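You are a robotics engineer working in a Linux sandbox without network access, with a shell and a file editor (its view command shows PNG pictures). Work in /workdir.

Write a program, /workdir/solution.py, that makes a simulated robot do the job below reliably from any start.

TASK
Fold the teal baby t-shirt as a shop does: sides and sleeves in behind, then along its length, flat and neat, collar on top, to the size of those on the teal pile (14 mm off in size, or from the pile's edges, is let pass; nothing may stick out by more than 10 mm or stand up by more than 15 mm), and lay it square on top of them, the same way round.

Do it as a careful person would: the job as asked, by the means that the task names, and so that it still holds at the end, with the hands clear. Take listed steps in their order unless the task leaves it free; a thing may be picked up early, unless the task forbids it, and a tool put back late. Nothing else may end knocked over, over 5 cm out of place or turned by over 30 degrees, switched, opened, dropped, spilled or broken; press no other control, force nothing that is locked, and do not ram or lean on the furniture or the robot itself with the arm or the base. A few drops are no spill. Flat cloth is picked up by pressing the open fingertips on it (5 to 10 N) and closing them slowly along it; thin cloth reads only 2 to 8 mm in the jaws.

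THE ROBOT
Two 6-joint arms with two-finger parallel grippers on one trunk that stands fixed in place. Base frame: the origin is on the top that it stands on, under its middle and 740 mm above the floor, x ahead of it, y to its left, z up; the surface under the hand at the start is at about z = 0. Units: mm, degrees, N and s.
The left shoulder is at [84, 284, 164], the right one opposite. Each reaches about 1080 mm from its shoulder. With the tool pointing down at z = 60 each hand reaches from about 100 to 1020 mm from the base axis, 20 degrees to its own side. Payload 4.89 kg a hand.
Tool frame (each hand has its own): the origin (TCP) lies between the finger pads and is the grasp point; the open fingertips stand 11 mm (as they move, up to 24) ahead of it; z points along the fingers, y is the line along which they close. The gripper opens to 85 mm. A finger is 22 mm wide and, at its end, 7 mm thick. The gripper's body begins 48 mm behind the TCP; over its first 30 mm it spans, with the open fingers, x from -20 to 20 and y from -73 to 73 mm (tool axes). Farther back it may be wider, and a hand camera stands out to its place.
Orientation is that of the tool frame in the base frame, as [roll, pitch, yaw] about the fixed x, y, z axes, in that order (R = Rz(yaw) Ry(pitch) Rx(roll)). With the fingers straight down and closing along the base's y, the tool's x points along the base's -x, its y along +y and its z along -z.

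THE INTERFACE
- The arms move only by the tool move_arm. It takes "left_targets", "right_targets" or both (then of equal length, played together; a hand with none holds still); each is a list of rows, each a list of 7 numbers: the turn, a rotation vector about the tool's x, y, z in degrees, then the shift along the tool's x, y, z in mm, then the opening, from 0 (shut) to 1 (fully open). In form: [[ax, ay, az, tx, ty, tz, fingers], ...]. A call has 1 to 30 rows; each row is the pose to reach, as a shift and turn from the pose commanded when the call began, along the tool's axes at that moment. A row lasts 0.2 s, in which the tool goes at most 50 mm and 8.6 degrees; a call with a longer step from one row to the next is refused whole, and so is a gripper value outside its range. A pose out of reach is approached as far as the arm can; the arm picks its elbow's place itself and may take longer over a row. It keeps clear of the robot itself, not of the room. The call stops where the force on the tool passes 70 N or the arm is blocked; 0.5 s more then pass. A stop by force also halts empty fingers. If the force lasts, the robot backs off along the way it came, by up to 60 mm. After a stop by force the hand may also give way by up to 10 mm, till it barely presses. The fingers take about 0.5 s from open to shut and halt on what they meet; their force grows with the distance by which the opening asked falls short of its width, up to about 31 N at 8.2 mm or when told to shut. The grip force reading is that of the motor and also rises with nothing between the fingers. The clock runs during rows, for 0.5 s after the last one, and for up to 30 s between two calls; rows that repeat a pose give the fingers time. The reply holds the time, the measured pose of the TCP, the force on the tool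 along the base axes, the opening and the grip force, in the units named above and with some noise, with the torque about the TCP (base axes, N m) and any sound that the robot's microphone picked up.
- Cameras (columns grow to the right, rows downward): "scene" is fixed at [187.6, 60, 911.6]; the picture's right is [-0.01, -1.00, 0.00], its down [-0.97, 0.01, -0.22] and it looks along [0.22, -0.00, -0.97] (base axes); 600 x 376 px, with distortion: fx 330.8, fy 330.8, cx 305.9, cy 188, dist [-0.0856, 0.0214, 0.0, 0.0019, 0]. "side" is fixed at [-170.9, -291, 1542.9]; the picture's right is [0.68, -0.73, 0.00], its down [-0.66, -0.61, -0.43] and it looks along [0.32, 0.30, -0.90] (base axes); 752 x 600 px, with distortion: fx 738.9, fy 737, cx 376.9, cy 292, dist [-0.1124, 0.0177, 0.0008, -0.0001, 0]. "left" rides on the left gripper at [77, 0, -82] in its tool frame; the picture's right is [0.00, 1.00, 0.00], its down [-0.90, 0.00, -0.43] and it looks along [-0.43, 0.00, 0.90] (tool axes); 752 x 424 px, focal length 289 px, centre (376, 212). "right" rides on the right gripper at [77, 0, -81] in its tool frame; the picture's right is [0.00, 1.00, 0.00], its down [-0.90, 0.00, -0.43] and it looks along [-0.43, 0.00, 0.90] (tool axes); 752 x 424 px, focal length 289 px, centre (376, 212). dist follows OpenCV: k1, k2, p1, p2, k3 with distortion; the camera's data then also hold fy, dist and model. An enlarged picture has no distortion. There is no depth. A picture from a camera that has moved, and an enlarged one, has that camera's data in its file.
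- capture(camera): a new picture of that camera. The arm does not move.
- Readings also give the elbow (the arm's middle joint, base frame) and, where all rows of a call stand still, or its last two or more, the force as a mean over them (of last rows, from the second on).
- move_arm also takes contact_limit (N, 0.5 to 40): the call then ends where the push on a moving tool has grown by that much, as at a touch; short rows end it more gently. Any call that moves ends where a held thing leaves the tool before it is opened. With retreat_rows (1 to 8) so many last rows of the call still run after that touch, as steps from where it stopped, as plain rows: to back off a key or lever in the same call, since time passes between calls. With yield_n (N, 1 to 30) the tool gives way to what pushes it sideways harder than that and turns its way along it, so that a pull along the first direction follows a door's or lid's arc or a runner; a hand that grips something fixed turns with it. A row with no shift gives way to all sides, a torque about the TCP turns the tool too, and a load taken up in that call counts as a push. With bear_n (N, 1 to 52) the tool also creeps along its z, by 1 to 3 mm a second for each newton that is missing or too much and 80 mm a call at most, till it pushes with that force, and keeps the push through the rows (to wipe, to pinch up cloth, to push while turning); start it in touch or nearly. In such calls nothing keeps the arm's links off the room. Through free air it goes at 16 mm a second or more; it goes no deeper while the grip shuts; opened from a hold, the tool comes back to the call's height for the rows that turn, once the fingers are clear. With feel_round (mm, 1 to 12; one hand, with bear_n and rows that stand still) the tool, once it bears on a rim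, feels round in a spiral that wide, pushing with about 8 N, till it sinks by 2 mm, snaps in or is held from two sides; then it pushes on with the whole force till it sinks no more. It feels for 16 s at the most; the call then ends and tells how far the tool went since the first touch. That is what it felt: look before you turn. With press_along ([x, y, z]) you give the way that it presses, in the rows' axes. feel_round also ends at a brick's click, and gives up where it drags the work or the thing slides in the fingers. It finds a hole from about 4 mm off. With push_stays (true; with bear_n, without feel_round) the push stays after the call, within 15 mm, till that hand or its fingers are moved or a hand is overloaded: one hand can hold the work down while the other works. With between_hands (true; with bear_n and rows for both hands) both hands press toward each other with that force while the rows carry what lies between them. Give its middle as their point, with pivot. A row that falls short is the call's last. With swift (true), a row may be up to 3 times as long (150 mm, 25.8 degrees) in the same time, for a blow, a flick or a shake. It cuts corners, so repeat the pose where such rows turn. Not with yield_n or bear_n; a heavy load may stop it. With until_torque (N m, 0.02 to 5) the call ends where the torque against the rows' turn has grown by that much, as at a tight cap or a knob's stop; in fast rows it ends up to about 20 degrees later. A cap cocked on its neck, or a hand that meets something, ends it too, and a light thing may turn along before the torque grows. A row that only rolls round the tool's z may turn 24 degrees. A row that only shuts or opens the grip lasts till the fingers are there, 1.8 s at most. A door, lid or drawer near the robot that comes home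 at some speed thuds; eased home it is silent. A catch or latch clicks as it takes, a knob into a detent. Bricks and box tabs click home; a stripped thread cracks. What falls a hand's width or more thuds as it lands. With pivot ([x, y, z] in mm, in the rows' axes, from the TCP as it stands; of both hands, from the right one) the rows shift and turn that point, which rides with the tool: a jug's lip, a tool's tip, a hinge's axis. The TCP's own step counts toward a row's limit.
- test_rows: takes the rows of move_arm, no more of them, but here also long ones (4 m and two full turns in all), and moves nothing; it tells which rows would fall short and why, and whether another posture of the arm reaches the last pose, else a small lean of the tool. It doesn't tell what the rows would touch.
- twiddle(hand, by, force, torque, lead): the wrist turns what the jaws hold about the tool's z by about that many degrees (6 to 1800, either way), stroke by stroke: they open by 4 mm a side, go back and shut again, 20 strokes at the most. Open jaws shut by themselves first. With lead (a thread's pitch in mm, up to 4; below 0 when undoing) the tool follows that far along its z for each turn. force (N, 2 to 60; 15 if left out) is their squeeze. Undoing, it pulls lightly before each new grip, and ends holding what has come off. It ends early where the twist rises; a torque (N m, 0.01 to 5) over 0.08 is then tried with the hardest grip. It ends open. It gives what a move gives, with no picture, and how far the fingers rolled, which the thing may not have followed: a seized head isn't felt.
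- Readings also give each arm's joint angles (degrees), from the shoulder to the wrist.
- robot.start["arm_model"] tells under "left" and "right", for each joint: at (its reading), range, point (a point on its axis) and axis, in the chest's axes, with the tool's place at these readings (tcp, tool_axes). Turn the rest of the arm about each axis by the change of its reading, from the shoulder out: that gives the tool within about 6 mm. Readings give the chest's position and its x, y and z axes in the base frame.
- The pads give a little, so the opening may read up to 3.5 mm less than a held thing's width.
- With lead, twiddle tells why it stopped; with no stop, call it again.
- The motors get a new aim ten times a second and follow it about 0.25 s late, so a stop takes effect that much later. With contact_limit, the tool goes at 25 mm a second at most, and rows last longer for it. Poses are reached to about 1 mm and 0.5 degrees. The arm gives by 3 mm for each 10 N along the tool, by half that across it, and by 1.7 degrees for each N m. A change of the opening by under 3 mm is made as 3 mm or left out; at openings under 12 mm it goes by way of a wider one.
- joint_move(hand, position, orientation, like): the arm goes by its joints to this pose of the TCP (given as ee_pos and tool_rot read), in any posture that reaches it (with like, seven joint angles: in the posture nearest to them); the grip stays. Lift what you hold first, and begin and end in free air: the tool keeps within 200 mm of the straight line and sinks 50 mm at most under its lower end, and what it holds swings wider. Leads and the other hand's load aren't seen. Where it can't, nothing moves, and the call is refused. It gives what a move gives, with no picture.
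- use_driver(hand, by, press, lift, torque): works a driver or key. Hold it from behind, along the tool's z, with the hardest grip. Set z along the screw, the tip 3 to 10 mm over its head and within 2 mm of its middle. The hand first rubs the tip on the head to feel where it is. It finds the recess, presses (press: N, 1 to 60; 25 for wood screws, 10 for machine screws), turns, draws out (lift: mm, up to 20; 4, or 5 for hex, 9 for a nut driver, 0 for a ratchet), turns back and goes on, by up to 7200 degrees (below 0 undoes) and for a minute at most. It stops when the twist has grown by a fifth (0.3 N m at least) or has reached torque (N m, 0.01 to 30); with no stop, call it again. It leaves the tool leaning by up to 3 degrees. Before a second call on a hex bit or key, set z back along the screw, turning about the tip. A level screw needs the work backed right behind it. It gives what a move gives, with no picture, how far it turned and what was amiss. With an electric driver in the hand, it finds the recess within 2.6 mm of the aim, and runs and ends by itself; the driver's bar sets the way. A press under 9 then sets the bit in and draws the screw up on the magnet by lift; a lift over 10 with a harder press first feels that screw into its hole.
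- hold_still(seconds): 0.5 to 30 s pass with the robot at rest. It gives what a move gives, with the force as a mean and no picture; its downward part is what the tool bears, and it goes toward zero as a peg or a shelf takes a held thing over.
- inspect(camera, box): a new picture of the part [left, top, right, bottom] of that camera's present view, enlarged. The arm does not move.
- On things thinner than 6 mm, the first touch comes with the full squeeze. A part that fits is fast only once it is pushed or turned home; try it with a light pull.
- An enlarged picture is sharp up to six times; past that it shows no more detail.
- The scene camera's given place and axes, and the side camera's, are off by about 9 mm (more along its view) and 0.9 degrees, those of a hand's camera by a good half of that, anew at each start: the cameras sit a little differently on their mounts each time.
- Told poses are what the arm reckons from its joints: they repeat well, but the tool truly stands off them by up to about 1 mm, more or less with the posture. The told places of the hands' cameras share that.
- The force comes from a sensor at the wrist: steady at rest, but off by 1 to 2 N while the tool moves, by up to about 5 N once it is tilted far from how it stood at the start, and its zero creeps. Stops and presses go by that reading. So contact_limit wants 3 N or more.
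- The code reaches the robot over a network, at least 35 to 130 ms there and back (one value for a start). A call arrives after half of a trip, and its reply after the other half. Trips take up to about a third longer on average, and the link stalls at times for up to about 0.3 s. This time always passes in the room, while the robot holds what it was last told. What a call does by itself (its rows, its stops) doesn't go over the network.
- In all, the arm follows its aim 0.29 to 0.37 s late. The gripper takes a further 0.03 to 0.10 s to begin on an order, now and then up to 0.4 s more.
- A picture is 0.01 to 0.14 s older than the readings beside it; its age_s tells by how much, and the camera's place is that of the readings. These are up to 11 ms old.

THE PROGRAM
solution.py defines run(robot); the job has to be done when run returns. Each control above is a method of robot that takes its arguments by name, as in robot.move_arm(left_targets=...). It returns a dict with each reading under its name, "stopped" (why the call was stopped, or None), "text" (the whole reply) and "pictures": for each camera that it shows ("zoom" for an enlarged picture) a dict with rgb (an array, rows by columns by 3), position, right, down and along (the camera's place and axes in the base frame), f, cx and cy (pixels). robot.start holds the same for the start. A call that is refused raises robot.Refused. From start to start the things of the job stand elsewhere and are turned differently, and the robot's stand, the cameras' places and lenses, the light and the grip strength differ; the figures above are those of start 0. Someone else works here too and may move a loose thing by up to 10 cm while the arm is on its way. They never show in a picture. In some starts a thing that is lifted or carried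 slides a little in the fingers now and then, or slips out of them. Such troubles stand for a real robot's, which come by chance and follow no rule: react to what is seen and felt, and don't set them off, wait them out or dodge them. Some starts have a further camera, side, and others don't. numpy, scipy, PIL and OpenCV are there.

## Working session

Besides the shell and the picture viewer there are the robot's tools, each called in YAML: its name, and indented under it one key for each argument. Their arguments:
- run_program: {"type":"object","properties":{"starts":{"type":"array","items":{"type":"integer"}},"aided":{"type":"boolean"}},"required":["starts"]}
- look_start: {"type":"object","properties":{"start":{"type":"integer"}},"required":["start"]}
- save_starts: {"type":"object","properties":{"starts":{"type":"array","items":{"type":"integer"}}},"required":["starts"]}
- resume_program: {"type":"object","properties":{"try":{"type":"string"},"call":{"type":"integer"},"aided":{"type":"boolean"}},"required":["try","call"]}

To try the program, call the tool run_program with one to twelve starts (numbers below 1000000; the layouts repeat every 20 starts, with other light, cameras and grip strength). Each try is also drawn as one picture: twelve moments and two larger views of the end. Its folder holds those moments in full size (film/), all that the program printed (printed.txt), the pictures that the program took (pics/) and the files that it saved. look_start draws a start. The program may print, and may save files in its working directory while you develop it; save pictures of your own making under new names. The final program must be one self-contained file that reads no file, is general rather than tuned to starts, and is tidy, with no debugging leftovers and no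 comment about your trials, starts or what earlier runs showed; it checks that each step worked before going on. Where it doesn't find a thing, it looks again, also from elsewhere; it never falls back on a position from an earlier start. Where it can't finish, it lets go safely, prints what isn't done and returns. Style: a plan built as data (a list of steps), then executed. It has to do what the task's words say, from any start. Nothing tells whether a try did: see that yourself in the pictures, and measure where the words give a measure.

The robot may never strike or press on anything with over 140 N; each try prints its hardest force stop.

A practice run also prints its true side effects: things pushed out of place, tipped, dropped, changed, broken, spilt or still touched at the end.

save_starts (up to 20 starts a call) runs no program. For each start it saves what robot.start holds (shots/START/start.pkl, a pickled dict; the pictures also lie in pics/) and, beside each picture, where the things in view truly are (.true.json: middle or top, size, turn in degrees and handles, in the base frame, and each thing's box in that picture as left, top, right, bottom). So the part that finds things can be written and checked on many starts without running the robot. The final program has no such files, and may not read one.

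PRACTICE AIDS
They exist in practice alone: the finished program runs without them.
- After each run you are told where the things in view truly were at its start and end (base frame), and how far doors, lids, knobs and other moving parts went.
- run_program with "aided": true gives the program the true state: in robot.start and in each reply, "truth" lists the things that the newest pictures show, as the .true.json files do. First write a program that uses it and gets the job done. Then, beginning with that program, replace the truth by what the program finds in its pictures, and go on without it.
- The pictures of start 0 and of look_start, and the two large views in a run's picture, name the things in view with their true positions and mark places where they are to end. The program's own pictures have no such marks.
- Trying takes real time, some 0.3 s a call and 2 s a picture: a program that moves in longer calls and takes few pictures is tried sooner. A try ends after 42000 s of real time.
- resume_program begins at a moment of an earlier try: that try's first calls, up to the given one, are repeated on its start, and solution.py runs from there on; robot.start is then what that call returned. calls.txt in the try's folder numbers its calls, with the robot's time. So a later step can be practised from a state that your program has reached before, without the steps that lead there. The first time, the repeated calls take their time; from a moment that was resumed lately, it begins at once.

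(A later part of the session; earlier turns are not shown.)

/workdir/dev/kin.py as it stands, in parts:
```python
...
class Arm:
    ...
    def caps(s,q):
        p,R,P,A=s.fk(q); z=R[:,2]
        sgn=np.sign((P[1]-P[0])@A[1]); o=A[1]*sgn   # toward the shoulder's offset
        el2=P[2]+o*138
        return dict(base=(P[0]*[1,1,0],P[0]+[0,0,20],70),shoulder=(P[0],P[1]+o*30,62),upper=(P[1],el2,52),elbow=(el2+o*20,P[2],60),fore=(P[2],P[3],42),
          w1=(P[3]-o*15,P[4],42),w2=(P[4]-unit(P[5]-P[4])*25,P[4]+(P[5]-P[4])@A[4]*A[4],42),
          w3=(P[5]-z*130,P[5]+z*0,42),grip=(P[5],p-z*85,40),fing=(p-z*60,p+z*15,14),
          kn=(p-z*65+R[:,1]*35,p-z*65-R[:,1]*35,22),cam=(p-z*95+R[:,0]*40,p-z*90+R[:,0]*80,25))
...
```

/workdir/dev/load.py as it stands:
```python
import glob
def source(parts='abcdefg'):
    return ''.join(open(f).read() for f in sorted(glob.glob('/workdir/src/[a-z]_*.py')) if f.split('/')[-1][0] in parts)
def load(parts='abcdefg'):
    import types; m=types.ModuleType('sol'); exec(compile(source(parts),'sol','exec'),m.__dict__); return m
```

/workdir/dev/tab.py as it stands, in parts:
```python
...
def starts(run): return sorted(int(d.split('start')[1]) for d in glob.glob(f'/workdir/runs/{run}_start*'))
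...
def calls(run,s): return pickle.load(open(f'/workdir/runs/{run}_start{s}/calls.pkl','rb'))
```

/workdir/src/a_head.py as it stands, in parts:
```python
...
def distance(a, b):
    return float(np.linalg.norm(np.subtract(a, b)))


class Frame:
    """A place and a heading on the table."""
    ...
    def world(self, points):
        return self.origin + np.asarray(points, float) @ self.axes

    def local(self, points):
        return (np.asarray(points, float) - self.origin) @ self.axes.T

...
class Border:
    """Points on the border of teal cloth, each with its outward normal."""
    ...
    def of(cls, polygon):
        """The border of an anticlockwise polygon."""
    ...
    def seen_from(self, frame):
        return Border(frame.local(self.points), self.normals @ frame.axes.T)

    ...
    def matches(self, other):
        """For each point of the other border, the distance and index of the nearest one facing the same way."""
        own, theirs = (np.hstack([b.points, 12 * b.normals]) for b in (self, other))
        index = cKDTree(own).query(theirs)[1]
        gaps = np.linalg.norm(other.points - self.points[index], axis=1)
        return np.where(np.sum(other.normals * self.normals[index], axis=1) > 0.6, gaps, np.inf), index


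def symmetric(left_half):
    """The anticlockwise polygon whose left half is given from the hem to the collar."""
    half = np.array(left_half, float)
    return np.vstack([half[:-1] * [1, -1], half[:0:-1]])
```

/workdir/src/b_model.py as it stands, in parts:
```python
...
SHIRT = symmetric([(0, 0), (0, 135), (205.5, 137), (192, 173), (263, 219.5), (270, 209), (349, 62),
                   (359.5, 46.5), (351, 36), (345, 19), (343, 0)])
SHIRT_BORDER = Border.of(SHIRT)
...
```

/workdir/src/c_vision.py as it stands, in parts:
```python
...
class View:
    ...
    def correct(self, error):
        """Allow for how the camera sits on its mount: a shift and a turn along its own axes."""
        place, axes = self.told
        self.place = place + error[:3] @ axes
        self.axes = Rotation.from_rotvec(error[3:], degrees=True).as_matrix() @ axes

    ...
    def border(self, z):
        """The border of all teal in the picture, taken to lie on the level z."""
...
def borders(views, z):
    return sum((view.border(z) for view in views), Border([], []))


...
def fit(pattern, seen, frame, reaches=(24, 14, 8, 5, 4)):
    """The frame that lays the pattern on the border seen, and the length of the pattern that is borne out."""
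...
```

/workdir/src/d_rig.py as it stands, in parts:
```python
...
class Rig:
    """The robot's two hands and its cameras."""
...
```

```bash
cd /workdir; cut -c1-420 runs/008_start20/log.txt | grep -v '^     [lr] ' | head -90; cat runs/008_start20/pics/*.json | head -30; ls runs/008_start20/pics | head
```

```text
start [409.9, 239.9, 336.7] [458.9, -123.8, 300.9] [{'name': 'teal baby t-shirt', 'centre': [295.0, 38.0, 2.0], 'corners': [[367.0, -177.0, 3.0], [397.0, 240.0, 3.0], [123.0, 185.0, 5.0], [103.0, -84.0, 2.0]], 'top_z': 9.0, 'own_corners': [[103.0, -84.0, 2.0], [123.0, 185.0, 5.0], [397.0, 240.0, 3.0], [367.0, -177.0, 3.0]], 'lies_open': 1.0, 'neck': [455.0, 26.0, 2.0]}, {'name': 'folded teal baby t-shirt', 'centre': 
variant 5
  -> fit (F(114.7,45.6,-3.7), 1397)
  -> find_flat_shirt F(114.7,45.6,-3.7)
[1 place_shirt] t=4.7 wall=20 rows=14 stop=None
<2 place_shirt left> [{'name': 'teal baby t-shirt', 'centre': [295.0, 38.0, 2.0], 'corners': [[367.0, -177.0, 3.0], [397.0, 240.0, 3.0], [123.0, 185.0, 5.0], [103.0, -84.0, 2.0]], 'top_z': 9.0, 'own_corners': [[103.0, -84.0, 2.0], [123.0, 185.0, 5.0], [397.0, 240.0, 3.0], [367.0, -177.0, 3.0]], 'lies_open': 1.0, 'neck': [455.0, 26.0, 2.0]}, {'name': 'folded teal baby t-shirt', 'centre': [271.0, -327.0, 10.0], 'size':
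<3 place_shirt right> 
  -> fit (F(110.4,49.1,-4.1), 1229)
[4 place_shirt] t=6.3 wall=40 rows=3 stop=None
[5 place_shirt.press] t=7.8 wall=88 rows=4 stop=None
[6 place_shirt.press] t=10.1 wall=183 rows=8 stop=None
[7 place_shirt] t=11.3 wall=203 rows=3 stop=None
<8 place_shirt left> [{'name': 'teal baby t-shirt', 'centre': [359.0, 60.0, 2.0], 'corners': [[194.0, -92.0, 2.0], [465.0, -140.0, 2.0], [425.0, 276.0, 2.0], [166.0, 175.0, 4.0]], 'top_z': 9.0, 'own_corners': [[194.0, -92.0, 2.0], [166.0, 175.0, 4.0], [425.0, 276.0, 2.0], [465.0, -140.0, 2.0]], 'lies_open': 1.0, 'neck': [518.0, 75.0, 2.0]}, {'name': 'folded teal baby t-shirt', 'centre': [273.0, -330.0, 30.0], 'size':
<9 place_shirt right> 
  -> fit (F(176.2,38.8,5.8), 1378)
  -> find_flat_shirt F(176.2,38.8,5.8)
  -> carry_out None
[10 true_cameras] t=17.7 wall=233 rows=25 stop=None
<11 true_cameras right> 
[12 true_cameras] t=21.3 wall=247 rows=14 stop=None
<13 true_cameras right> 
[14 true_cameras] t=25.0 wall=255 rows=14 stop=None
<15 true_cameras right> 
  -> camera_error ([2.27, 6.7, 2.08, -0.45, 0.07, 1.79], F(177.3,37.9,7.2))
  -> fit (F(177.3,37.5,7.3), 595)
  -> fit (F(177.4,38.2,7.1), 556)
  -> fit (F(177.7,37.2,7.3), 699)
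[16 true_cameras] t=30.2 wall=267 rows=19 stop=None
<17 true_cameras left> [{'name': 'teal baby t-shirt', 'centre': [359.0, 60.0, 2.0], 'corners': [[194.0, -92.0, 2.0], [465.0, -140.0, 2.0], [425.0, 276.0, 2.0], [166.0, 175.0, 4.0]], 'top_z': 9.0, 'own_corners': [[194.0, -92.0, 2.0], [166.0, 175.0, 4.0], [425.0, 276.0, 2.0], [465.0, -140.0, 2.0]], 'lies_open': 1.0, 'neck': [518.0, 75.0, 2.0]}, {'name': 'folded teal baby t-shirt', 'centre': [273.0, -330.0, 30.0], 'size
[18 true_cameras] t=33.8 wall=276 rows=14 stop=None
<19 true_cameras left> [{'name': 'teal baby t-shirt', 'centre': [359.0, 60.0, 2.0], 'corners': [[194.0, -92.0, 2.0], [465.0, -140.0, 2.0], [425.0, 276.0, 2.0], [166.0, 175.0, 4.0]], 'top_z': 9.0, 'own_corners': [[194.0, -92.0, 2.0], [166.0, 175.0, 4.0], [425.0, 276.0, 2.0], [465.0, -140.0, 2.0]], 'lies_open': 1.0, 'neck': [518.0, 75.0, 2.0]}, {'name': 'folded teal baby t-shirt', 'centre': [273.0, -330.0, 30.0], 'size
[20 true_cameras] t=37.4 wall=286 rows=14 stop=None
<21 true_cameras left> [{'name': 'teal baby t-shirt', 'centre': [359.0, 60.0, 2.0], 'corners': [[194.0, -92.0, 2.0], [465.0, -140.0, 2.0], [425.0, 276.0, 2.0], [166.0, 175.0, 4.0]], 'top_z': 9.0, 'own_corners': [[194.0, -92.0, 2.0], [166.0, 175.0, 4.0], [425.0, 276.0, 2.0], [465.0, -140.0, 2.0]], 'lies_open': 1.0, 'neck': [518.0, 75.0, 2.0]}, {'name': 'folded teal baby t-shirt', 'centre': [273.0, -330.0, 30.0], 'size
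  -> camera_error ([3.05, 5.32, -2.27, -0.98, 0.99, -2.38], F(175.9,48.4,3.4))
  -> fit (F(175.9,48.3,3.4), 716)
  -> fit (F(176.0,48.1,3.5), 520)
  -> fit (F(176.1,48.3,3.5), 665)
  -> carry_out None
[22 fold_side.take] t=42.4 wall=305 rows=18 stop=None
<23 fold_side.take left> [{'name': 'teal baby t-shirt', 'centre': [359.0, 60.0, 2.0], 'corners': [[194.0, -92.0, 2.0], [465.0, -140.0, 2.0], [425.0, 276.0, 2.0], [166.0, 175.0, 4.0]], 'top_z': 9.0, 'own_corners': [[194.0, -92.0, 2.0], [166.0, 175.0, 4.0], [425.0, 276.0, 2.0], [465.0, -140.0, 2.0]], 'lies_open': 1.0, 'neck': [518.0, 75.0, 2.0]}]
  -> fit (F(-5.2,4.7,-0.2), 154)
<24 fold_side.take right> 
  -> fit (F(7.0,-22.1,4.0), 146)
[25 fold_side.take] t=44.0 wall=321 rows=2 stop=None
[26 take.press] t=45.5 wall=352 rows=4 stop=None
[27 take.press] t=47.9 wall=431 rows=9 stop=None
  -> take {left: ([415.8, 282.61], 121.6, 31.6, (27, 3, 2)), right: ([171.62, 173.52], 97.4, 187.4, (27, 3, 2))}
[28 fold_side.fold] t=49.0 wall=488 rows=2 stop=None
[29 fold_side.fold] t=52.5 wall=633 rows=14 stop=None
  -> fold None
[30 side_is_in] t=56.2 wall=646 rows=15 stop=None
<31 side_is_in left> [{'name': 'teal baby t-shirt', 'centre': [359.0, 35.0, 4.0], 'corners': [[192.0, -91.0, 2.0], [460.0, -144.0, 3.0], [526.0, 127.0, 2.0], [170.0, 125.0, 3.0]], 'top_z': 20.0, 'own_corners': [[192.0, -91.0, 2.0], [171.0, 86.0, 16.0], [430.0, 1.0, 10.0], [468.0, -136.0, 2.0]], 'lies_open': 0.79, 'neck': [517.0, 79.0, 2.0]}, {'name': 'folded teal baby t-shirt', 'centre': [273.0, -330.0, 30.0], 'size'
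  -> fit (F(175.3,53.0,3.7), 664)
  -> carry_out None
[32 fold_side.take] t=59.8 wall=658 rows=14 stop=None
<33 fold_side.take left> [{'name': 'teal baby t-shirt', 'centre': [359.0, 35.0, 4.0], 'corners': [[192.0, -91.0, 2.0], [460.0, -144.0, 3.0], [526.0, 127.0, 2.0], [170.0, 125.0, 3.0]], 'top_z': 20.0, 'own_corners': [[192.0, -91.0, 2.0], [171.0, 86.0, 16.0], [430.0, 1.0, 10.0], [468.0, -136.0, 2.0]], 'lies_open': 0.79, 'neck': [517.0, 79.0, 2.0]}, {'name': 'folded teal baby t-shirt', 'centre': [273.0, -330.0, 30.0], 's
  -> fit (F(11.9,-1.8,0.1), 131)
<34 fold_side.take right> 
  -> fit (F(0.7,-23.5,3.9), 159)
[35 fold_side.take] t=61.3 wall=675 rows=2 stop=None
[36 take.press] t=62.7 wall=715 rows=4 stop=None
[37 take.press] t=65.2 wall=789 rows=9 stop=None
  -> take {left: ([458.54, -146.62], -114.5, -24.5, (27, 3, 2)), right: ([199.9, -91.19], -82.4, 187.6, (27, 3, 2))}
[38 fold_side.fold] t=66.3 wall=820 rows=2 stop=None
[39 fold_side.fold] t=70.1 wall=923 rows=14 stop=None
  -> fold None
[40 side_is_in] t=74.5 wall=934 rows=19 stop=None
<41 side_is_in left> [{'name': 'teal baby t-shirt', 'centre': [356.0, 57.0, 7.0], 'corners': [[185.0, -30.0, 7.0], [516.0, -1.0, 10.0], [526.0, 123.0, 2.0], [169.0, 123.0, 3.0]], 'top_z': 28.0, 'own_corners': [[188.0, 19.0, 10.0], [170.0, 84.0, 16.0], [428.0, -1.0, 11.0], [437.0, 105.0, 18.0]], 'lies_open': 0.53, 'neck': [516.0, 75.0, 2.0]}, {'name': 'folded teal baby t-shirt', 'centre': [273.0, -330.0, 30.0], 'size'
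  -> fit (F(174.0,46.2,3.6), 225)
  -> carry_out None
  -> measure (F(351.8,58.8,1.3), 356.5, 149.2)
[42 halve.take] t=77.6 wall=946 rows=10 stop=None
<43 halve.take left> [{'name': 'teal baby t-shirt', 'centre': [356.0, 57.0, 7.0], 'corners': [[185.0, -30.0, 7.0], [516.0, -1.0, 10.0], [526.0, 123.0, 2.0], [169.0, 123.0, 3.0]], 'top_z': 28.0, 'own_corners': [[188.0, 19.0, 10.0], [170.0, 84.0, 16.0], [428.0, -1.0, 11.0], [437.0, 105.0, 18.0]], 'lies_open': 0.53, 'neck': [516.0, 75.0, 2.0]}, {'name': 'folded teal baby t-shirt', 'centre': [271.0, -327.0, 10.0], 'size'
  -> fit (F(-1.9,-8.2,1.1), 120)
<44 halve.take right> 
  -> fit (F(3.5,-29.2,4.3), 77)
[45 halve.take] t=79.0 wall=965 rows=2 stop=None
[46 take.press] t=80.5 wall=1009 rows=4 stop=None
[47 take.press] t=83.2 wall=1105 rows=10 stop=None
  -> take {left: ([518.34, 124.44], 30.8, -59.2, (30, 4, 7)), right: ([520.37, 9.82], -22.8, 67.2, (30, 4, 7))}
[48 halve.fold] t=84.2 wall=1142 rows=2 stop=None
[49 halve.fold] t=85.0 wall=1172 rows=18 stop=stopped in row 1 (left hand): the arm was blocked (hand on the other arm); the commanded pose is now the measured one
  !! fold Trouble('stopped in row 1 (left hand): the arm was blocked (hand on the other arm); the commanded pose is now the measured one')
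[50 let_go] t=86.3 wall=1202 rows=3 stop=None
[51 is_halved.find_package] t=89.0 wall=1212 rows=10 stop=None
<52 is_halved.find_package left> [{'name': 'teal baby t-shirt', 'centre': [362.0, 57.0, 7.0], 'corners': [[192.0, -27.0, 7.0], [514.0, 0.0, 13.0], [512.0, 128.0, 9.0], [178.0, 127.0, 3.0]], 'top_z': 27.0, 'own_corners': [[195.0, 22.0, 10.0], [178.0, 88.0, 16.0], [433.0, -3.0, 10.0], [443.0, 105.0, 18.0]], 'lies_open': 0.53, 'neck': [520.0, 72.0, 2.0]}, {'name': 'folded teal baby t-shirt', 'centre': [273.0, -330.0, 30
  -> read_print None
  -> measure (F(353.9,53.9,-0.3), 339.6, 147.8)
[53 halve.take] t=91.8 wall=1225 rows=10 stop=None
<54 halve.take left> [{'name': 'teal baby t-shirt', 'centre': [362.0, 57.0, 7.0], 'corners': [[192.0, -27.0, 7.0], [514.0, 0.0, 13.0], [512.0, 128.0, 9.0], [178.0, 127.0, 3.0]], 'top_z': 27.0, 'own_corners': [[195.0, 22.0, 10.0], [178.0, 88.0, 16.0], [433.0, -3.0, 10.0], [443.0, 105.0, 18.0]], 'lies_open': 0.53, 'neck': [520.0, 72.0, 2.0]}, {'name': 'folded teal baby t-shirt', 'centre': [271.0, -327.0, 10.0], 'size':
{"position": [332.8, 239.1, 418.1], "right": [0.0002, 1.0, 0.0008], "down": [0.9024, -0.0005, 0.4308], "along": [0.4308, 0.0006, -0.9024], "f": 288.7, "cx": 376.0, "cy": 212.0, "age_s": 0.032}{"position": [381.7, -124.1, 381.9], "right": [0.0008, 1.0, 0.0016], "down": [0.9019, -0.0014, 0.432], "along": [0.432, 0.0011, -0.9019], "f": 288.7, "cx": 376.0, "cy": 212.0, "age_s": 0.026}{"position": [112.3, 72.9, 891.4], "right": [0.088, -0.9961, 0.0], "down": [-0.9631, -0.0851, -0.2554], "along": [0.2544, 0.0225, -0.9668], "f": 408.1, "cx": 305.9, "cy": 188.0, "fy": 408.1, "dist": [-0.0856, 0.0214, 0.0, 0.0019, 0], "model": "radial", "age_s": 0.021}{"position": [475.7, -463.5, 643.1], "right": [0.9473, 0.3203, 0.0], "down": [0.2338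, -0.6916, -0.6834], "along": [-0.2189, 0.6474, -0.7301], "f": 738.9, "cx": 376.9, "cy": 292.0, "fy": 737.0, "dist": [-0.1124, 0.0177, 0.0008, -0.0001, 0], "model": "radial", "age_s": 0.043}{"position": [305.6, 209.0, 172.1], "right": [0.9981, -0.0627, -0.0026], "down": [-0.0556, -0.9025, 0.427], "along": [-0.0292, -0.426, -0.9043], "f": 288.7, "cx": 376.0, "cy": 212.0, "age_s": 0.049}{"position": [282.7, -143.1, 172.1], "right": [-0.9978, 0.0672, -0.0015], "down": [0.06, 0.9008, 0.4301], "along": [0.0302, 0.429, -0.9027], "f": 288.7, "cx": 376.0, "cy": 212.0, "age_s": 0.051}{"position": [336.7, 236.1, 220.4], "right": [0.9942, 0.1075, 0.0035], "down": [0.0955, -0.8966, 0.4324], "along": [0.0496, -0.4296, -0.9016], "f": 288.7, "cx": 376.0, "cy": 212.0, "age_s": 0.029}{"position": [375.0, -119.5, 221.2], "right": [-0.9943, -0.1065, -0.0057], "down": [-0.0984, 0.8961, 0.4328], "along": [-0.041, 0.431, -0.9014], "f": 288.7, "cx": 376.0, "cy": 212.0, "age_s": 0.031}{"position": [405.7, 62.4, 288.1], "right": [1.0, 0.0051, -0.006], "down": [0.0063, -0.9733, 0.2291], "along": [-0.0046, -0.2291, -0.9733], "f": 288.7, "cx": 376.0, "cy": 212.0, "age_s": 0.051}{"position": [350.4, 56.7, 199.4], "right": [0.006, 1.0, 0.0031], "down": [0.9737, -0.0066, 0.2277], "along": [0.2277, 0.0017, -0.9738], "f": 288.7, "cx": 376.0, "cy": 212.0, "age_s": 0.031}{"position": [305.0, 50.5, 289.4], "right": [-1.0, -0.0055, -0.0012], "down": [-0.0057, 0.9733, 0.2292], "along": [-0.0001, 0.2292, -0.9733], "f": 288.7, "cx": 376.0, "cy": 212.0, "age_s": 0.04}{"position": [404.9, 65.4, 288.5], "right": [-1.0, 0.0067, 0.003], "down": [0.0073, 0.9739, 0.227], "along": [-0.0014, 0.227, -0.9739], "f": 288.7, "cx": 376.0, "cy": 212.0, "age_s": 0.049}{"position": [351.0, 58.2, 199.4], "right": [-0.0065, 1.0,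 0.0045], "down": [0.9732, 0.0052, 0.2302], "along": [0.2302, 0.0058, -0.9732], "f": 288.7, "cx": 376.0, "cy": 212.0, "age_s": 0.041}{"position": [306.7, 54.5, 289.7], "right": [1.0, -0.003, -0.0057], "down": [-0.0017, -0.9748, 0.2231], "along": [-0.0062, -0.2231, -0.9747], "f": 288.7, "cx": 376.0, "cy": 212.0, "age_s": 0.041}{"position": [357.0, 233.3, 159.8], "right": [-0.528, 0.8475, -0.0552], "down": [0.7525, 0.497, 0.4322], "along": [0.3937, 0.1866, -0.9001], "f": 288.7, "cx": 376.0, "cy": 212.0, "age_s": 0.03}{"position": [254.5, 181.6, 158.4], "right": [0.0586, -0.9969, 0.0537], "down": [-0.9031, -0.0301, 0.4285], "along": [-0.4255, -0.0736, -0.902], "f": 288.7, "cx": 376.0, "cy": 212.0, "age_s": 0.028}{"position": [349.8, 42.4, 308.9], "right": [1.0, -0.0014, 0.0062], "down": [-0.0029, -0.9744, 0.225], "along": [0.0057, -0.2251, -0.9743], "f": 288.7, "cx": 376.0, "cy": 212.0, "age_s": 0.04}{"position": [379.5, -108.3, 160.0], "right": [0.4169, 0.9074, 0.0532], "down": [0.8129, -0.3984, 0.4249], "along": [0.4067, -0.1339, -0.9036], "f": 288.7, "cx": 376.0, "cy": 212.0, "age_s": 0.03}{"position": [270.3, -70.6, 160.9], "right": [0.0605, -0.9967, -0.0538], "down": [-0.9029, -0.0776, 0.4228], "along": [-0.4257, 0.023, -0.9045], "f": 288.7, "cx": 376.0, "cy": 212.0, "age_s": 0.051}{"position": [350.8, 49.1, 309.2], "right": [1.0, -0.001, 0.0016], "down": [-0.0013, -0.9746, 0.2241], "along": [0.0013, -0.2241, -0.9746], "f": 288.7, "cx": 376.0, "cy": 212.0, "age_s": 0.048}{"position": [479.1, 185.4, 159.4], "right": [0.8664, 0.4943, -0.0714], "down": [0.474, -0.7689, 0.4291], "along": [0.1572, -0.4057, -0.9005], "f": 288.7, "cx": 376.0, "cy": 212.0, "age_s": 0.025}{"position": [477.7, -65.9, 160.5], "right": [-0.8893, 0.4522, 0.0688], "down": [0.435, 0.7898, 0.4323], "along":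 [0.1411, 0.4144, -0.8991], "f": 288.7, "cx": 376.0, "cy": 212.0, "age_s": 0.036}{"position": [260.6, 48.4, 266.0], "right": [1.0, -0.0089, 0.0009], "down": [-0.009, -0.9831, 0.1828], "along": [-0.0007, -0.1828, -0.9831], "f": 288.7, "cx": 376.0, "cy": 212.0, "age_s": 0.045}{"position": [479.0, 177.3, 160.8], "right": [0.8807, 0.4688, -0.0676], "down": [0.4503, -0.7843, 0.4269], "along": [0.1471, -0.4064, -0.9018], "f": 288.7, "cx": 376.0, "cy": 212.0, "age_s": 0.021}{"position": [474.3, -73.0, 159.7], "right": [-0.8731, 0.4831, 0.0661], "down": [0.4624, 0.7769, 0.4274], "along": [0.1552, 0.4037, -0.9017], "f": 288.7, "cx": 376.0, "cy": 212.0, "age_s": 0.029}{"position": [263.4, 51.3, 268.7], "right": [1.0, 0.0003, 0.0007], "down": [0.0001, -0.977, 0.2136], "along": [0.0008, -0.2136, -0.977], "f": 288.7, "cx": 376.0, "cy": 212.0, "age_s": 0.022}{"position": [480.3, 175.1, 160.6], "right": [0.8884, 0.4537, -0.0699], "down": [0.4382, -0.7926, 0.424], "along": [0.1369, -0.4073, -0.9029], "f": 288.7, "cx": 376.0, "cy": 212.0, "age_s": 0.027}{"position": [472.9, -75.9, 160.0], "right": [-0.8668, 0.4933, 0.0729], "down": [0.4739, 0.7693, 0.4285], "along": [0.1553, 0.4059, -0.9006], "f": 288.7, "cx": 376.0, "cy": 212.0, "age_s": 0.036}{"position": [267.1, 46.7, 266.6], "right": [1.0, -0.0056, 0.004], "down": [-0.0063, -0.9829, 0.1841], "along": [0.0029, -0.1841, -0.983], "f": 288.7, "cx": 376.0, "cy": 212.0, "age_s": 0.045}000_left.json
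000_left.png
000_right.json
000_right.png
000_scene.json
000_scene.png
000_side.json
000_side.png
002_left.json
002_left.png
```

```bash
cd /workdir/dev; cat > c1.py <<'EOF'
import sys,cv2,numpy as np
from tab import *
from load import load
S=load('abcd')
def view(run,s,rec,hide=True):
    pic=dict(rec['pic']); pic['rgb']=cv2.imread(f'/workdir/runs/{run}_start{s}/'+rec['file'])[:,:,::-1]
    cam=rec['file'].split('_')[-1][:-4]
    rig=S.Rig.__new__(S.Rig); rig.state=rec; rig.camera_errors={h:np.zeros(6) for h in S.HANDS}
    return cam,rig.view(cam,pic)
def truth(rec):
    t=[x for x in rec['truth'] if x['name'].startswith('teal')][0]
    pts=np.array(t['own_corners']+[t['neck']])[:,:2]
    M=np.array([(0,-135),(0,135),(270,209),(270,-209),(343,0)],float)
    a=pts-pts.mean(0); b=M-M.mean(0)
    h=np.degrees(np.arctan2(np.sum(b[:,0]*a[:,1]-b[:,1]*a[:,0]),np.sum(a*b)))
    F=S.Frame((0,0),h); return S.Frame(pts.mean(0)-F.world(M.mean(0)),h),pts
def fs(F): return f'({F.origin[0]:.1f},{F.origin[1]:.1f},{F.heading:.2f})'
if __name__=='__main__':
  for s in starts('008'):
    C=calls('008',s); recs=[c[3] for c in C if c[0]=='capture' and 'true_cam' in c[1]]
    T,pts=truth(recs[-1]); print(s,'truth',fs(T),np.round(T.local(pts)).tolist())
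    out=[]
    for r in recs:
        cam,v=view('008',s,r); F,n=S.fit(S.SHIRT_BORDER,v.border(1.5),T)
        d=T.local(F(175,0))-(175,0); out.append(f'{cam[0]}({d[0]:5.1f},{d[1]:5.1f},{F.heading-T.heading:5.2f})')
    print('   ',*out)
EOF
OMP_NUM_THREADS=1 python c1.py
```

```text
20 truth (177.9,41.4,5.66) [[3.0, -134.0], [1.0, 134.0], [269.0, 209.0], [268.0, -209.0], [342.0, -0.0]]Traceback (most recent call last):
  File "/workdir/dev/c1.py", line 24, in <module>
    cam,v=view('008',s,r); F,n=S.fit(S.SHIRT_BORDER,v.border(1.5),T)
          ~~~~^^^^^^^^^^^
  File "/workdir/dev/c1.py", line 9, in view
    return cam,rig.view(cam,pic)
               ~~~~~~~~^^^^^^^^^
  File "sol", line 497, in view
  File "sol", line 420, in tool
KeyError: 'right_ee_pos'
```

```bash
cd /workdir/dev; python - <<'EOF'
from tab import *
C=calls('008',20)
for c in C[9:12]: print(c[0],c[1],{k:v for k,v in c[3].items() if k!='truth'})
EOF
```

```text
move_arm true_cameras {'stopped': None, 'text': "t: 17.7\nleft_ee_pos: [330.8, 300.3, 211.5]\nleft_tool_rot: [179.9, 0.2, 135.2]\nleft_wrist_force: [-0.5, -0.5, -0.3]\nleft_moment: [0.08, -0.08, 0.01]\nleft_grip_width: 85.3\nleft_finger_force: 0.1\nleft_joint angles: [-3.1, -31.5, 0.0, 132.2, 100.9, 89.9, -47.9]\nleft_elbow: [-161.0, 400.9, 527.0]\nright_ee_pos: [405.5, 4.9, 192.3]\nright_tool_rot: [-179.6, -12.2, 90.2]\nright_wrist_force: [-0.2, -0.8, -0.2]\nright_moment: [0.14, -0.04, -0.01]\nright_grip_width: 85.3\nright_finger_force: 0.1\nright_joint angles: [31.9, 5.3, 0.0, 110.3, 121.7, 79.4, 122.2]\nright_elbow: [88.8, -392.9, 586.9]\nleft joints allow a turn about the tool's z of: [120.0, -220.0]\nright joints allow a turn about the tool's z of: [50.0, -290.0]\nchest position: [-0.0, -0.0, 163.9]\nchest axes: [[1.0, 0.0, 0.0], [0.0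, 1.0, 0.0], [0.0, 0.0, 1.0]]", 't': 17.7, 'left_ee_pos': [330.8, 300.3, 211.5], 'left_tool_rot': [179.9, 0.2, 135.2], 'left_wrist_force': [-0.5, -0.5, -0.3], 'left_moment': [0.08, -0.08, 0.01], 'left_grip_width': 85.3, 'left_finger_force': 0.1, 'left_joint angles': [-3.1, -31.5, 0.0, 132.2, 100.9, 89.9, -47.9], 'left_elbow': [-161.0, 400.9, 527.0], 'right_ee_pos': [405.5, 4.9, 192.3], 'right_tool_rot': [-179.6, -12.2, 90.2], 'right_wrist_force': [-0.2, -0.8, -0.2], 'right_moment': [0.14, -0.04, -0.01], 'right_grip_width': 85.3, 'right_finger_force': 0.1, 'right_joint angles': [31.9, 5.3, 0.0, 110.3, 121.7, 79.4, 122.2], 'right_elbow': [88.8, -392.9, 586.9], "left joints allow a turn about the tool's z of": [120.0, -220.0], "right joints allow a turn about the tool's z of": [50.0, -290.0], 'chest position': [-0.0, -0.0, 163.9], 'chest axes': [[1.0, 0.0, 0.0], [0.0, 1.0, 0.0], [0.0, 0.0, 1.0]]}
capture true_cameras {'stopped': None, 'text': 'taken', 'taken': '', 'pic': {'position': array([405.7,  62.4, 288.1]), 'right': array([ 1.    ,  0.0051, -0.006 ]), 'down': array([ 0.0063, -0.9733,  0.2291]), 'along': array([-0.0046, -0.2291, -0.9733]), 'f': 288.7, 'cx': 376.0, 'cy': 212.0, 'age_s': 0.051}, 'file': 'my_011_true_cameras_right.png', 'errors': {'left': array([0., 0., 0., 0., 0., 0.]), 'right': array([0., 0., 0., 0., 0., 0.])}}
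move_arm true_cameras {'stopped': None, 'text': "t: 21.3\nleft_ee_pos: [330.1, 300.2, 210.9]\nleft_tool_rot: [-179.7, -0.2, 134.7]\nleft_wrist_force: [-0.4, -0.1, 0.0]\nleft_moment: [0.03, -0.06, 0.0]\nleft_grip_width: 85.3\nleft_finger_force: 0.0\nleft_joint angles: [-3.1, -31.2, 0.0, 132.1, 100.6, 89.9, -48.4]\nleft_elbow: [-160.0, 401.2, 528.2]\nright_ee_pos: [408.2, 56.9, 103.5]\nright_tool_rot: [179.9, -12.3, 179.7]\nright_wrist_force: [0.0, -0.5, 0.3]\nright_moment: [0.11, -0.03, -0.01]\nright_grip_width: 85.3\nright_finger_force: 0.1\nright_joint angles: [37.5, 23.5, 0.0, 96.6, 110.4, 82.4, 37.2]\nright_elbow: [189.9, -311.0, 554.0]\nleft joints allow a turn about the tool's z of: [120.0, -220.0]\nright joints allow a turn about the tool's z of: [130.0, -210.0]\nchest position: [-0.0, -0.0, 163.9]\nchest axes: [[1.0, 0.0, 0.0], [0.0, 1.0, 0.0], [0.0, 0.0, 1.0]]", 't': 21.3, 'left_ee_pos': [330.1, 300.2, 210.9], 'left_tool_rot': [-179.7, -0.2, 134.7], 'left_wrist_force': [-0.4, -0.1, 0.0], 'left_moment': [0.03, -0.06, 0.0], 'left_grip_width': 85.3, 'left_finger_force': 0.0, 'left_joint angles': [-3.1, -31.2, 0.0, 132.1, 100.6, 89.9, -48.4], 'left_elbow': [-160.0, 401.2, 528.2], 'right_ee_pos': [408.2, 56.9, 103.5], 'right_tool_rot': [179.9, -12.3, 179.7], 'right_wrist_force': [0.0, -0.5, 0.3], 'right_moment': [0.11, -0.03, -0.01], 'right_grip_width': 85.3, 'right_finger_force': 0.1, 'right_joint angles': [37.5, 23.5, 0.0, 96.6, 110.4, 82.4, 37.2], 'right_elbow': [189.9, -311.0, 554.0], "left joints allow a turn about the tool's z of": [120.0, -220.0], "right joints allow a turn about the tool's z of": [130.0, -210.0], 'chest position': [-0.0, -0.0, 163.9], 'chest axes': [[1.0, 0.0, 0.0], [0.0, 1.0, 0.0], [0.0, 0.0, 1.0]]}
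```

```bash
cd /workdir/dev; python - <<'EOF'
import re
s=open('c1.py').read()
s=s.replace("def view(run,s,rec,hide=True):","def caps(run,s,pat):\n    out=[];st=None\n    for c in calls(run,s):\n        if c[0]=='move_arm': st=c[3]\n        elif c[0]=='capture' and pat in c[1]: out.append(dict(st,**c[3]))\n    return out\ndef view(run,s,rec,hide=True):")
s=s.replace("C=calls('008',s); recs=[c[3] for c in C if c[0]=='capture' and 'true_cam' in c[1]]","recs=caps('008',s,'true_cam')")
open('c1.py','w').write(s)
EOF
OMP_NUM_THREADS=1 python c1.py
```

```text
20 truth (177.9,41.4,5.66) [[3.0, -134.0], [1.0, 134.0], [269.0, 209.0], [268.0, -209.0], [342.0, -0.0]]
    r(  0.3,  6.0,-0.24) r( -5.3,  2.3,-0.67) r( -1.9, -4.6,-0.04) l(  0.4, -1.5, 0.55) l( -3.0,  0.8,-0.12) l( -1.3,  2.9, 0.11)
21 truth (179.1,37.6,5.64) [[-0.0, -134.0], [1.0, 135.0], [269.0, 209.0], [271.0, -209.0], [343.0, -0.0]]
    r(  1.6, -4.2, 0.76) r( -5.5,  4.7, 0.71) r( -2.6, -5.0,-0.85) l(  2.9, -4.3, 0.38) l( -3.3, -2.2, 0.24) l( -1.9,  5.0, 0.20)
23 truth (175.4,40.0,6.58) [[2.0, -132.0], [7.0, 134.0], [263.0, 207.0], [269.0, -209.0], [342.0, -0.0]]
    r( -1.0,  0.5, 0.02) r( -6.2, -1.5, 0.43) r( -2.0, -5.6, 0.63) l( -8.0, -8.5, 0.55) l(-10.4,  3.3, 1.28) l(  5.9,  6.4,-0.94)
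24 truth (179.4,41.7,4.90) [[0.0, -134.0], [1.0, 135.0], [269.0, 209.0], [271.0, -210.0], [342.0, 0.0]]
    r( -3.1, -6.9,-1.13) r(  8.3, -1.7, 0.19) r( -2.6,  7.4,-0.20) l(  1.9, -3.4, 0.21) l(  1.1, -5.1, 0.12) l( -6.6,  1.5, 0.63)
25 truth (175.2,39.7,6.08) [[1.0, -134.0], [1.0, 134.0], [269.0, 209.0], [270.0, -209.0], [342.0, 0.0]]
    r( -4.3, -1.7, 3.18) r( -5.0, -5.0,-0.61) r(  1.7, -3.5, 0.93) l( -4.5,  3.2, 0.00) l(  1.7,  1.0,-0.55) l(  0.6, -0.9,-0.07)
29 truth (175.1,39.2,5.67) [[1.0, -135.0], [1.0, 134.0], [270.0, 209.0], [270.0, -209.0], [342.0, 0.0]]
    r( -4.1, -0.4, 0.54) r( -3.5,  1.4,-0.34) r(  3.4, -2.6, 0.08) l( -4.7,  3.1,-0.18) l(  1.6,  0.6,-0.35) l(  0.7, -0.0, 0.38)
30 truth (176.3,37.3,6.46) [[2.0, -134.0], [2.0, 134.0], [269.0, 209.0], [269.0, -209.0], [342.0, 0.0]]
    r( -4.3,  0.9,-1.73) r(  3.8, -0.4,-0.19) r( -0.5,  2.8,-0.45) l( -1.9, -0.4, 0.04) l( -2.8,  3.2,-0.25) l(  0.5,  3.2,-0.25)
31 truth (178.0,41.8,6.24) [[0.0, -135.0], [3.0, 135.0], [268.0, 209.0], [270.0, -209.0], [342.0, 0.0]]
    r(  0.7,  6.0,-0.04) r( -8.4,  2.6,-0.10) r( -2.2, -8.8, 0.52) l(  1.1, -3.5, 0.25) l( -3.1,  2.7, 0.01) l(  3.3,  2.3,-0.83)
32 truth (179.2,39.9,6.60) [[0.0, -134.0], [3.0, 135.0], [268.0, 209.0], [271.0, -209.0], [341.0, -0.0]]
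    r(  1.6,  5.4,-0.21) r( -5.2,  1.9,-0.37) r( -6.9, -6.8,-0.39) l( -4.4, -5.3, 0.07) l( -5.5,  4.2,-0.09) l(  4.9,  4.1,-0.83)
34 truth (179.2,42.2,5.51) [[1.0, -134.0], [2.0, 134.0], [269.0, 209.0], [270.0, -209.0], [341.0, -0.0]]
    r( -1.5, -0.2, 0.39) r( -2.6,  0.5, 0.09) r( -0.1, -1.8, 0.38) l(  1.5,  1.0,-0.30) l(  0.1, -4.0, 0.26) l( -8.6,  1.3, 0.15)
37 truth (175.9,44.4,4.10) [[2.0, -134.0], [2.0, 134.0], [269.0, 209.0], [269.0, -209.0], [342.0, 0.0]]
    r( -6.9, -0.3,-0.09) r( -1.3, -6.3,-0.20) r(  6.9, -1.6, 0.24) l(  5.0, -0.1, 0.04) l( -1.6, -1.1, 0.02) l( -3.5,  2.2,-0.76)
39 truth (182.1,40.5,5.83) [[1.0, -134.0], [3.0, 134.0], [269.0, 209.0], [269.0, -209.0], [342.0, -0.0]]
    r( -8.5,  6.4, 0.52) r( -6.0, -1.4, 0.34) r(  1.9, -7.8, 0.57) l( -4.7, -4.2,-0.18) l( -6.4, -0.1,-0.07) l(  0.1,  3.9,-0.34)
```

```bash
cd /workdir/dev; cat > c2.py <<'EOF'
from c1 import *
from scipy.optimize import least_squares
def cal_fixed(views,T,prior=1.0):
    def placed(x):
        for v in views: v.correct(x)
        return S.borders(views,1.5).seen_from(T)
    def miss(x,ch,p): return np.r_[np.sum((placed(x).points[ch]-p.points)*p.normals,1),prior*x/[3,3,3,.3,.3,.3]]
    x=np.zeros(6)
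    for reach in (20,8,4):
        g,i=S.SHIRT_BORDER.matches(placed(x)); ch=g<reach
        x=least_squares(miss,x,loss='soft_l1',f_scale=reach/5,args=(ch,S.SHIRT_BORDER[i[ch]])).x
    placed(x); return x
if __name__=='__main__':
  ims=[]
  for s in [20,21,29,31]:
    recs=caps('008',s,'true_cam'); T,pts=truth(recs[-1])
    for rs in (recs[:3],recs[3:]):
        vs=[view('008',s,r)[1] for r in rs]; x=cal_fixed(vs,T); print(s,np.round(x,2))
        im=np.full((480,420,3),255,np.uint8); P=lambda p:(int(round((p[0]+25)*1.0*8)),int(round((240-p[1])*8)))
        cv2.polylines(im,[np.array([P(p) for p in S.SHIRT])],True,(0,0,0),1,shift=3)
        for v,c in zip(vs,((0,0,255),(0,160,0),(255,0,0))):
            b=v.border(1.5).seen_from(T); g,i=S.SHIRT_BORDER.matches(b); ok=g<6; pa=S.SHIRT_BORDER[i[ok]]
            d=np.sum((b.points[ok]-pa.points)*pa.normals,1)
            for p in pa.points+pa.normals*d[:,None]*6: cv2.circle(im,P(p),4,c,-1,shift=3)
        ims.append(im)
  cv2.imwrite('/workdir/view/a.png',np.vstack([np.hstack(ims[:4]),np.hstack(ims[4:])]))
EOF
OMP_NUM_THREADS=1 python c2.py
```

```text
20 [-0.02  8.09  2.39 -0.54  0.1   0.45]
20 [ 3.92  6.11 -1.64 -0.79  0.62 -0.22]
21 [  0.52   2.95 -12.1   -0.57  -0.76   0.16]
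21 [ 3.67  6.47  1.06 -0.5   0.2  -0.21]
29 [-0.32  6.67 -4.98 -1.02 -0.65  0.21]
29 [ 1.46  5.35  8.19 -0.88  0.83  0.45]
31 [ 0.2  11.01 -0.94 -0.7   0.02 -0.13]
31 [ 0.4   5.4  -4.26 -0.63  0.14  0.04]
```

View /workdir/view/a.png

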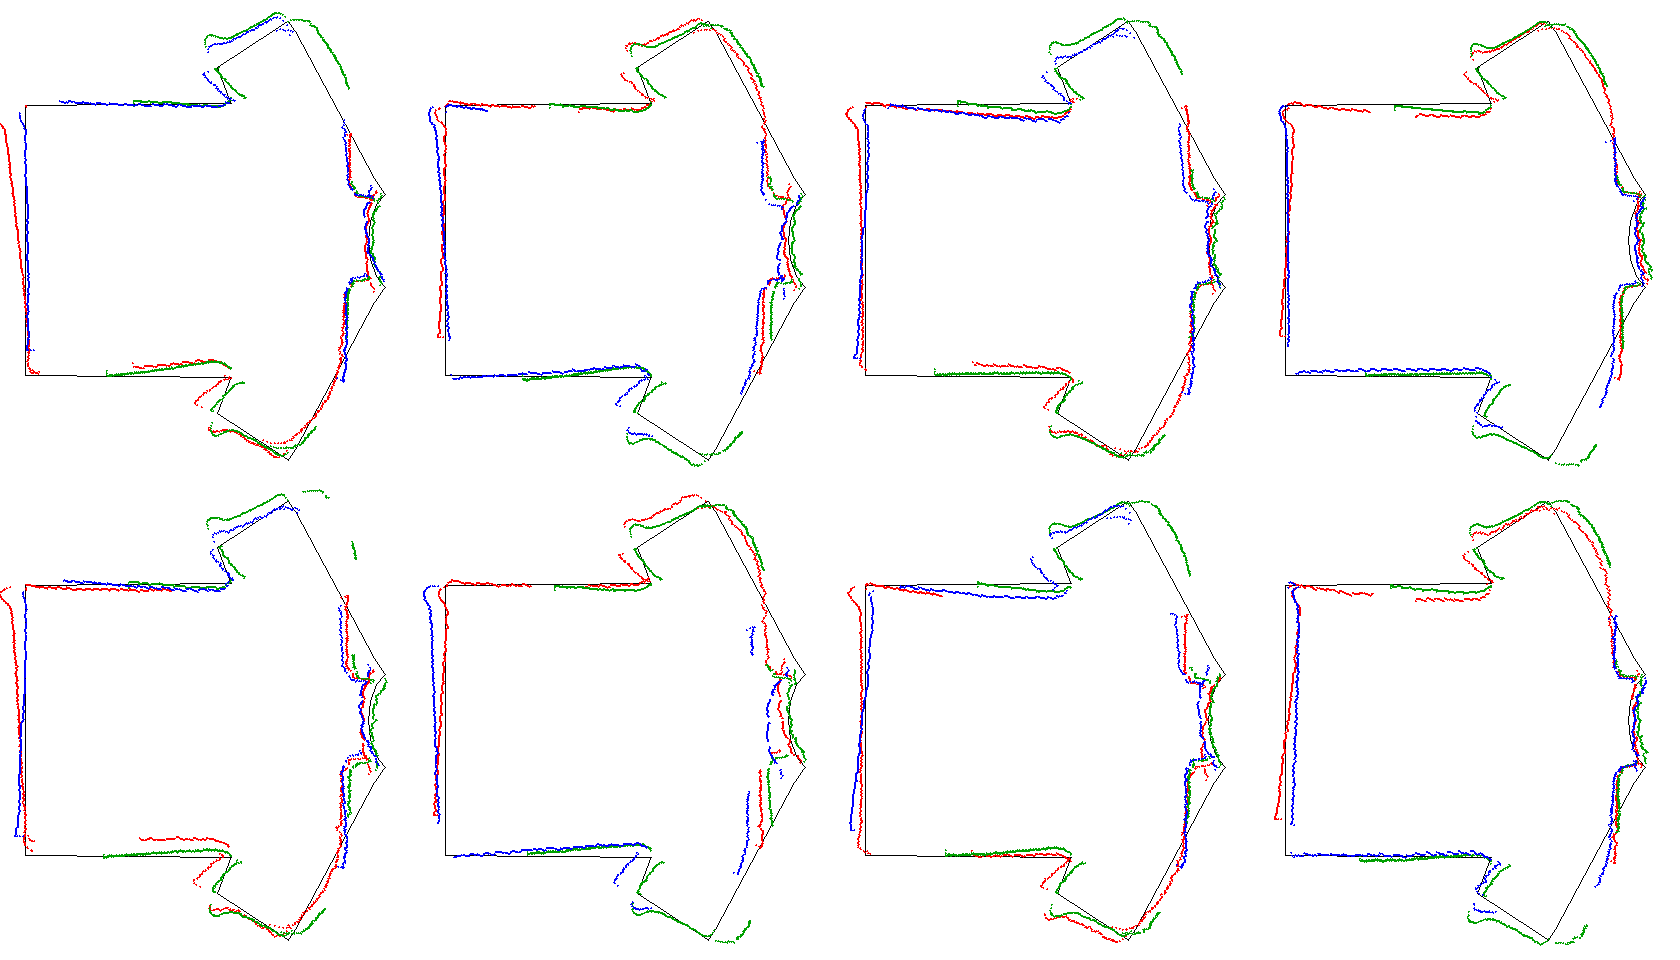

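```bash
cd /workdir/dev; cat > c3.py <<'EOF'
from c2 import *
import pickle
data=[]
for s in starts('008'):
    recs=caps('008',s,'true_cam'); T,pts=truth(recs[-1])
    for rs in (recs[:3],recs[3:]):
        vs=[view('008',s,r)[1] for r in rs]
        for v in vs: v.border(1.5)
        data.append((s,T,vs))
half=S.SHIRT[len(S.SHIRT)//2:]
# dense symmetric polyline, refined along its normals
H=np.array([(0,0),(0,135),(205.5,137),(192,173),(263,219.5),(270,209),(349,62),(359.5,46.5),(351,36),(345,19),(343,0)],float)
D=np.vstack([np.linspace(a,b,max(1,int(S.distance(a,b)/6))+1)[:-1] for a,b in zip(H[:-1],H[1:])]+[H[-1:]])
for it in range(5):
    S.SHIRT=S.symmetric(D); S.SHIRT_BORDER=S.Border.of(S.SHIRT); P=[];N=[];X=[]
    for s,T,vs in data:
        x=cal_fixed(vs,T); X.append(x); b=S.borders(vs,1.5).seen_from(T); g,i=S.SHIRT_BORDER.matches(b); b=b[g<6]
        sg=np.c_[np.ones(len(b)),np.sign(b.points[:,1])]; P.append(b.points*sg); N.append(b.normals*sg)
    P=np.vstack(P); N=np.vstack(N); print(it,np.round(np.mean(X,0),2),np.round(np.std(X,0),2),flush=True)
    t=np.gradient(D,axis=0); n=np.c_[-t[:,1],t[:,0]]; n/=np.linalg.norm(n,axis=1)[:,None]; t=np.c_[n[:,1],-n[:,0]]
    for k in range(len(D)):
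        d=P-D[k]; m=(abs(d@t[k])<2)&(abs(d@n[k])<5)&(N@n[k]>0.5)
        if m.sum()>5: D[k]+=n[k]*np.median(d[m]@n[k])
    D[0,1]=D[-1,1]=0
print(np.round(D,1).tolist()); pickle.dump((D,P),open('tpl.pkl','wb'))
im=np.full((960,1500,3),255,np.uint8); Q=lambda p:(int((p[0]+8)*4*8),int((230-p[1])*4*8))
for p in P[::2]: cv2.circle(im,Q(p),4,(180,180,180),-1,shift=3)
cv2.polylines(im,[np.array([Q(p) for p in D])],False,(0,0,255),1,shift=3); cv2.polylines(im,[np.array([Q(p) for p in H])],False,(255,0,0),1,shift=3)
cv2.imwrite('/workdir/view/a.png',im)
EOF
OMP_NUM_THREADS=1 python c3.py
```

```text
0 [ 1.71  6.29  0.38 -0.72  0.13  0.02] [3.32 3.97 5.57 0.36 0.5  0.3 ]
1 [ 1.37  4.78  0.27 -0.49  0.07  0.03] [3.02 3.7  5.51 0.3  0.4  0.25]
2 [ 1.2   3.72  0.13 -0.32  0.04  0.02] [3.   3.66 5.51 0.29 0.4  0.26]
3 [ 1.14  2.99  0.05 -0.21  0.03  0.02] [2.99 3.62 5.5  0.28 0.4  0.26]
4 [ 1.1   2.51  0.03 -0.13  0.03  0.02] [2.98 3.6  5.5  0.28 0.4  0.27]
[[-0.5, 0.0], [-0.4, 6.1], [-0.4, 12.3], [-0.5, 18.4], [-0.5, 24.5], [-0.4, 30.7], [-0.5, 36.8], [-0.5, 43.0], [-0.5, 49.1], [-0.5, 55.2], [-0.5, 61.4], [-0.6, 67.5], [-0.6, 73.6], [-0.6, 79.8], [-0.6, 85.9], [-0.6, 92.0], [-0.6, 98.2], [-0.5, 104.3], [-0.5, 110.5], [-1.0, 116.6], [-1.7, 122.7], [-1.8, 129.0], [0.6, 134.4], [6.1, 135.1], [12.1, 135.1], [18.1, 134.8], [24.2, 134.9], [30.2, 134.8], [36.3, 134.8], [42.3, 134.8], [48.4, 134.8], [54.4, 134.7], [60.4, 134.7], [66.5, 134.6], [72.6, 134.7], [78.6, 134.7], [84.6, 134.7], [90.7, 134.7], [96.7, 134.8], [102.8, 134.9], [108.8, 135.0], [114.8, 135.1], [120.9, 135.1], [126.9, 135.1], [133.0, 135.1], [139.0, 135.2], [145.1, 135.1], [151.1, 135.1], [157.2, 135.1], [163.2, 135.1], [169.2, 135.1], [175.3, 135.1], [181.3, 135.2], [187.4, 135.2], [193.4, 135.3], [199.5, 135.8], [204.6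, 137.5], [202.9, 142.9], [200.3, 148.6], [197.7, 154.5], [195.1, 160.4], [192.4, 166.3], [189.9, 173.4], [194.8, 179.6], [200.2, 182.7], [205.9, 185.2], [211.2, 188.1], [216.3, 191.3], [221.4, 194.5], [226.5, 197.7], [231.7, 201.0], [236.8, 204.3], [241.9, 207.5], [247.0, 210.8], [252.1, 214.1], [257.5, 217.1], [262.5, 217.2], [266.5, 214.3], [270.9, 209.5], [274.5, 204.4], [277.6, 199.0], [280.6, 193.7], [283.7, 188.3], [286.8, 182.9], [289.9, 177.6], [292.8, 172.1], [295.7, 166.7], [298.6, 161.2], [301.4, 155.7], [304.2, 150.2], [306.8, 144.6], [309.3, 138.9], [312.0, 133.3], [314.6, 127.8], [317.2, 122.1], [319.5, 116.4], [321.9, 110.6], [324.5, 105.0], [327.0, 99.3], [329.5, 93.6], [331.9, 88.0], [334.4, 82.3], [336.8, 76.6], [339.3, 70.9], [341.9, 65.2], [344.9, 59.5], [348.5, 54.1], [353.0, 49.6], [355.1, 46.6], [354.2, 41.9], [350.5, 36.3], [348.1, 30.7], [346.0, 25.0], [344.5, 19.1], [343.5, 12.8], [343.0, 6.4], [342.8, 0.0]]
```

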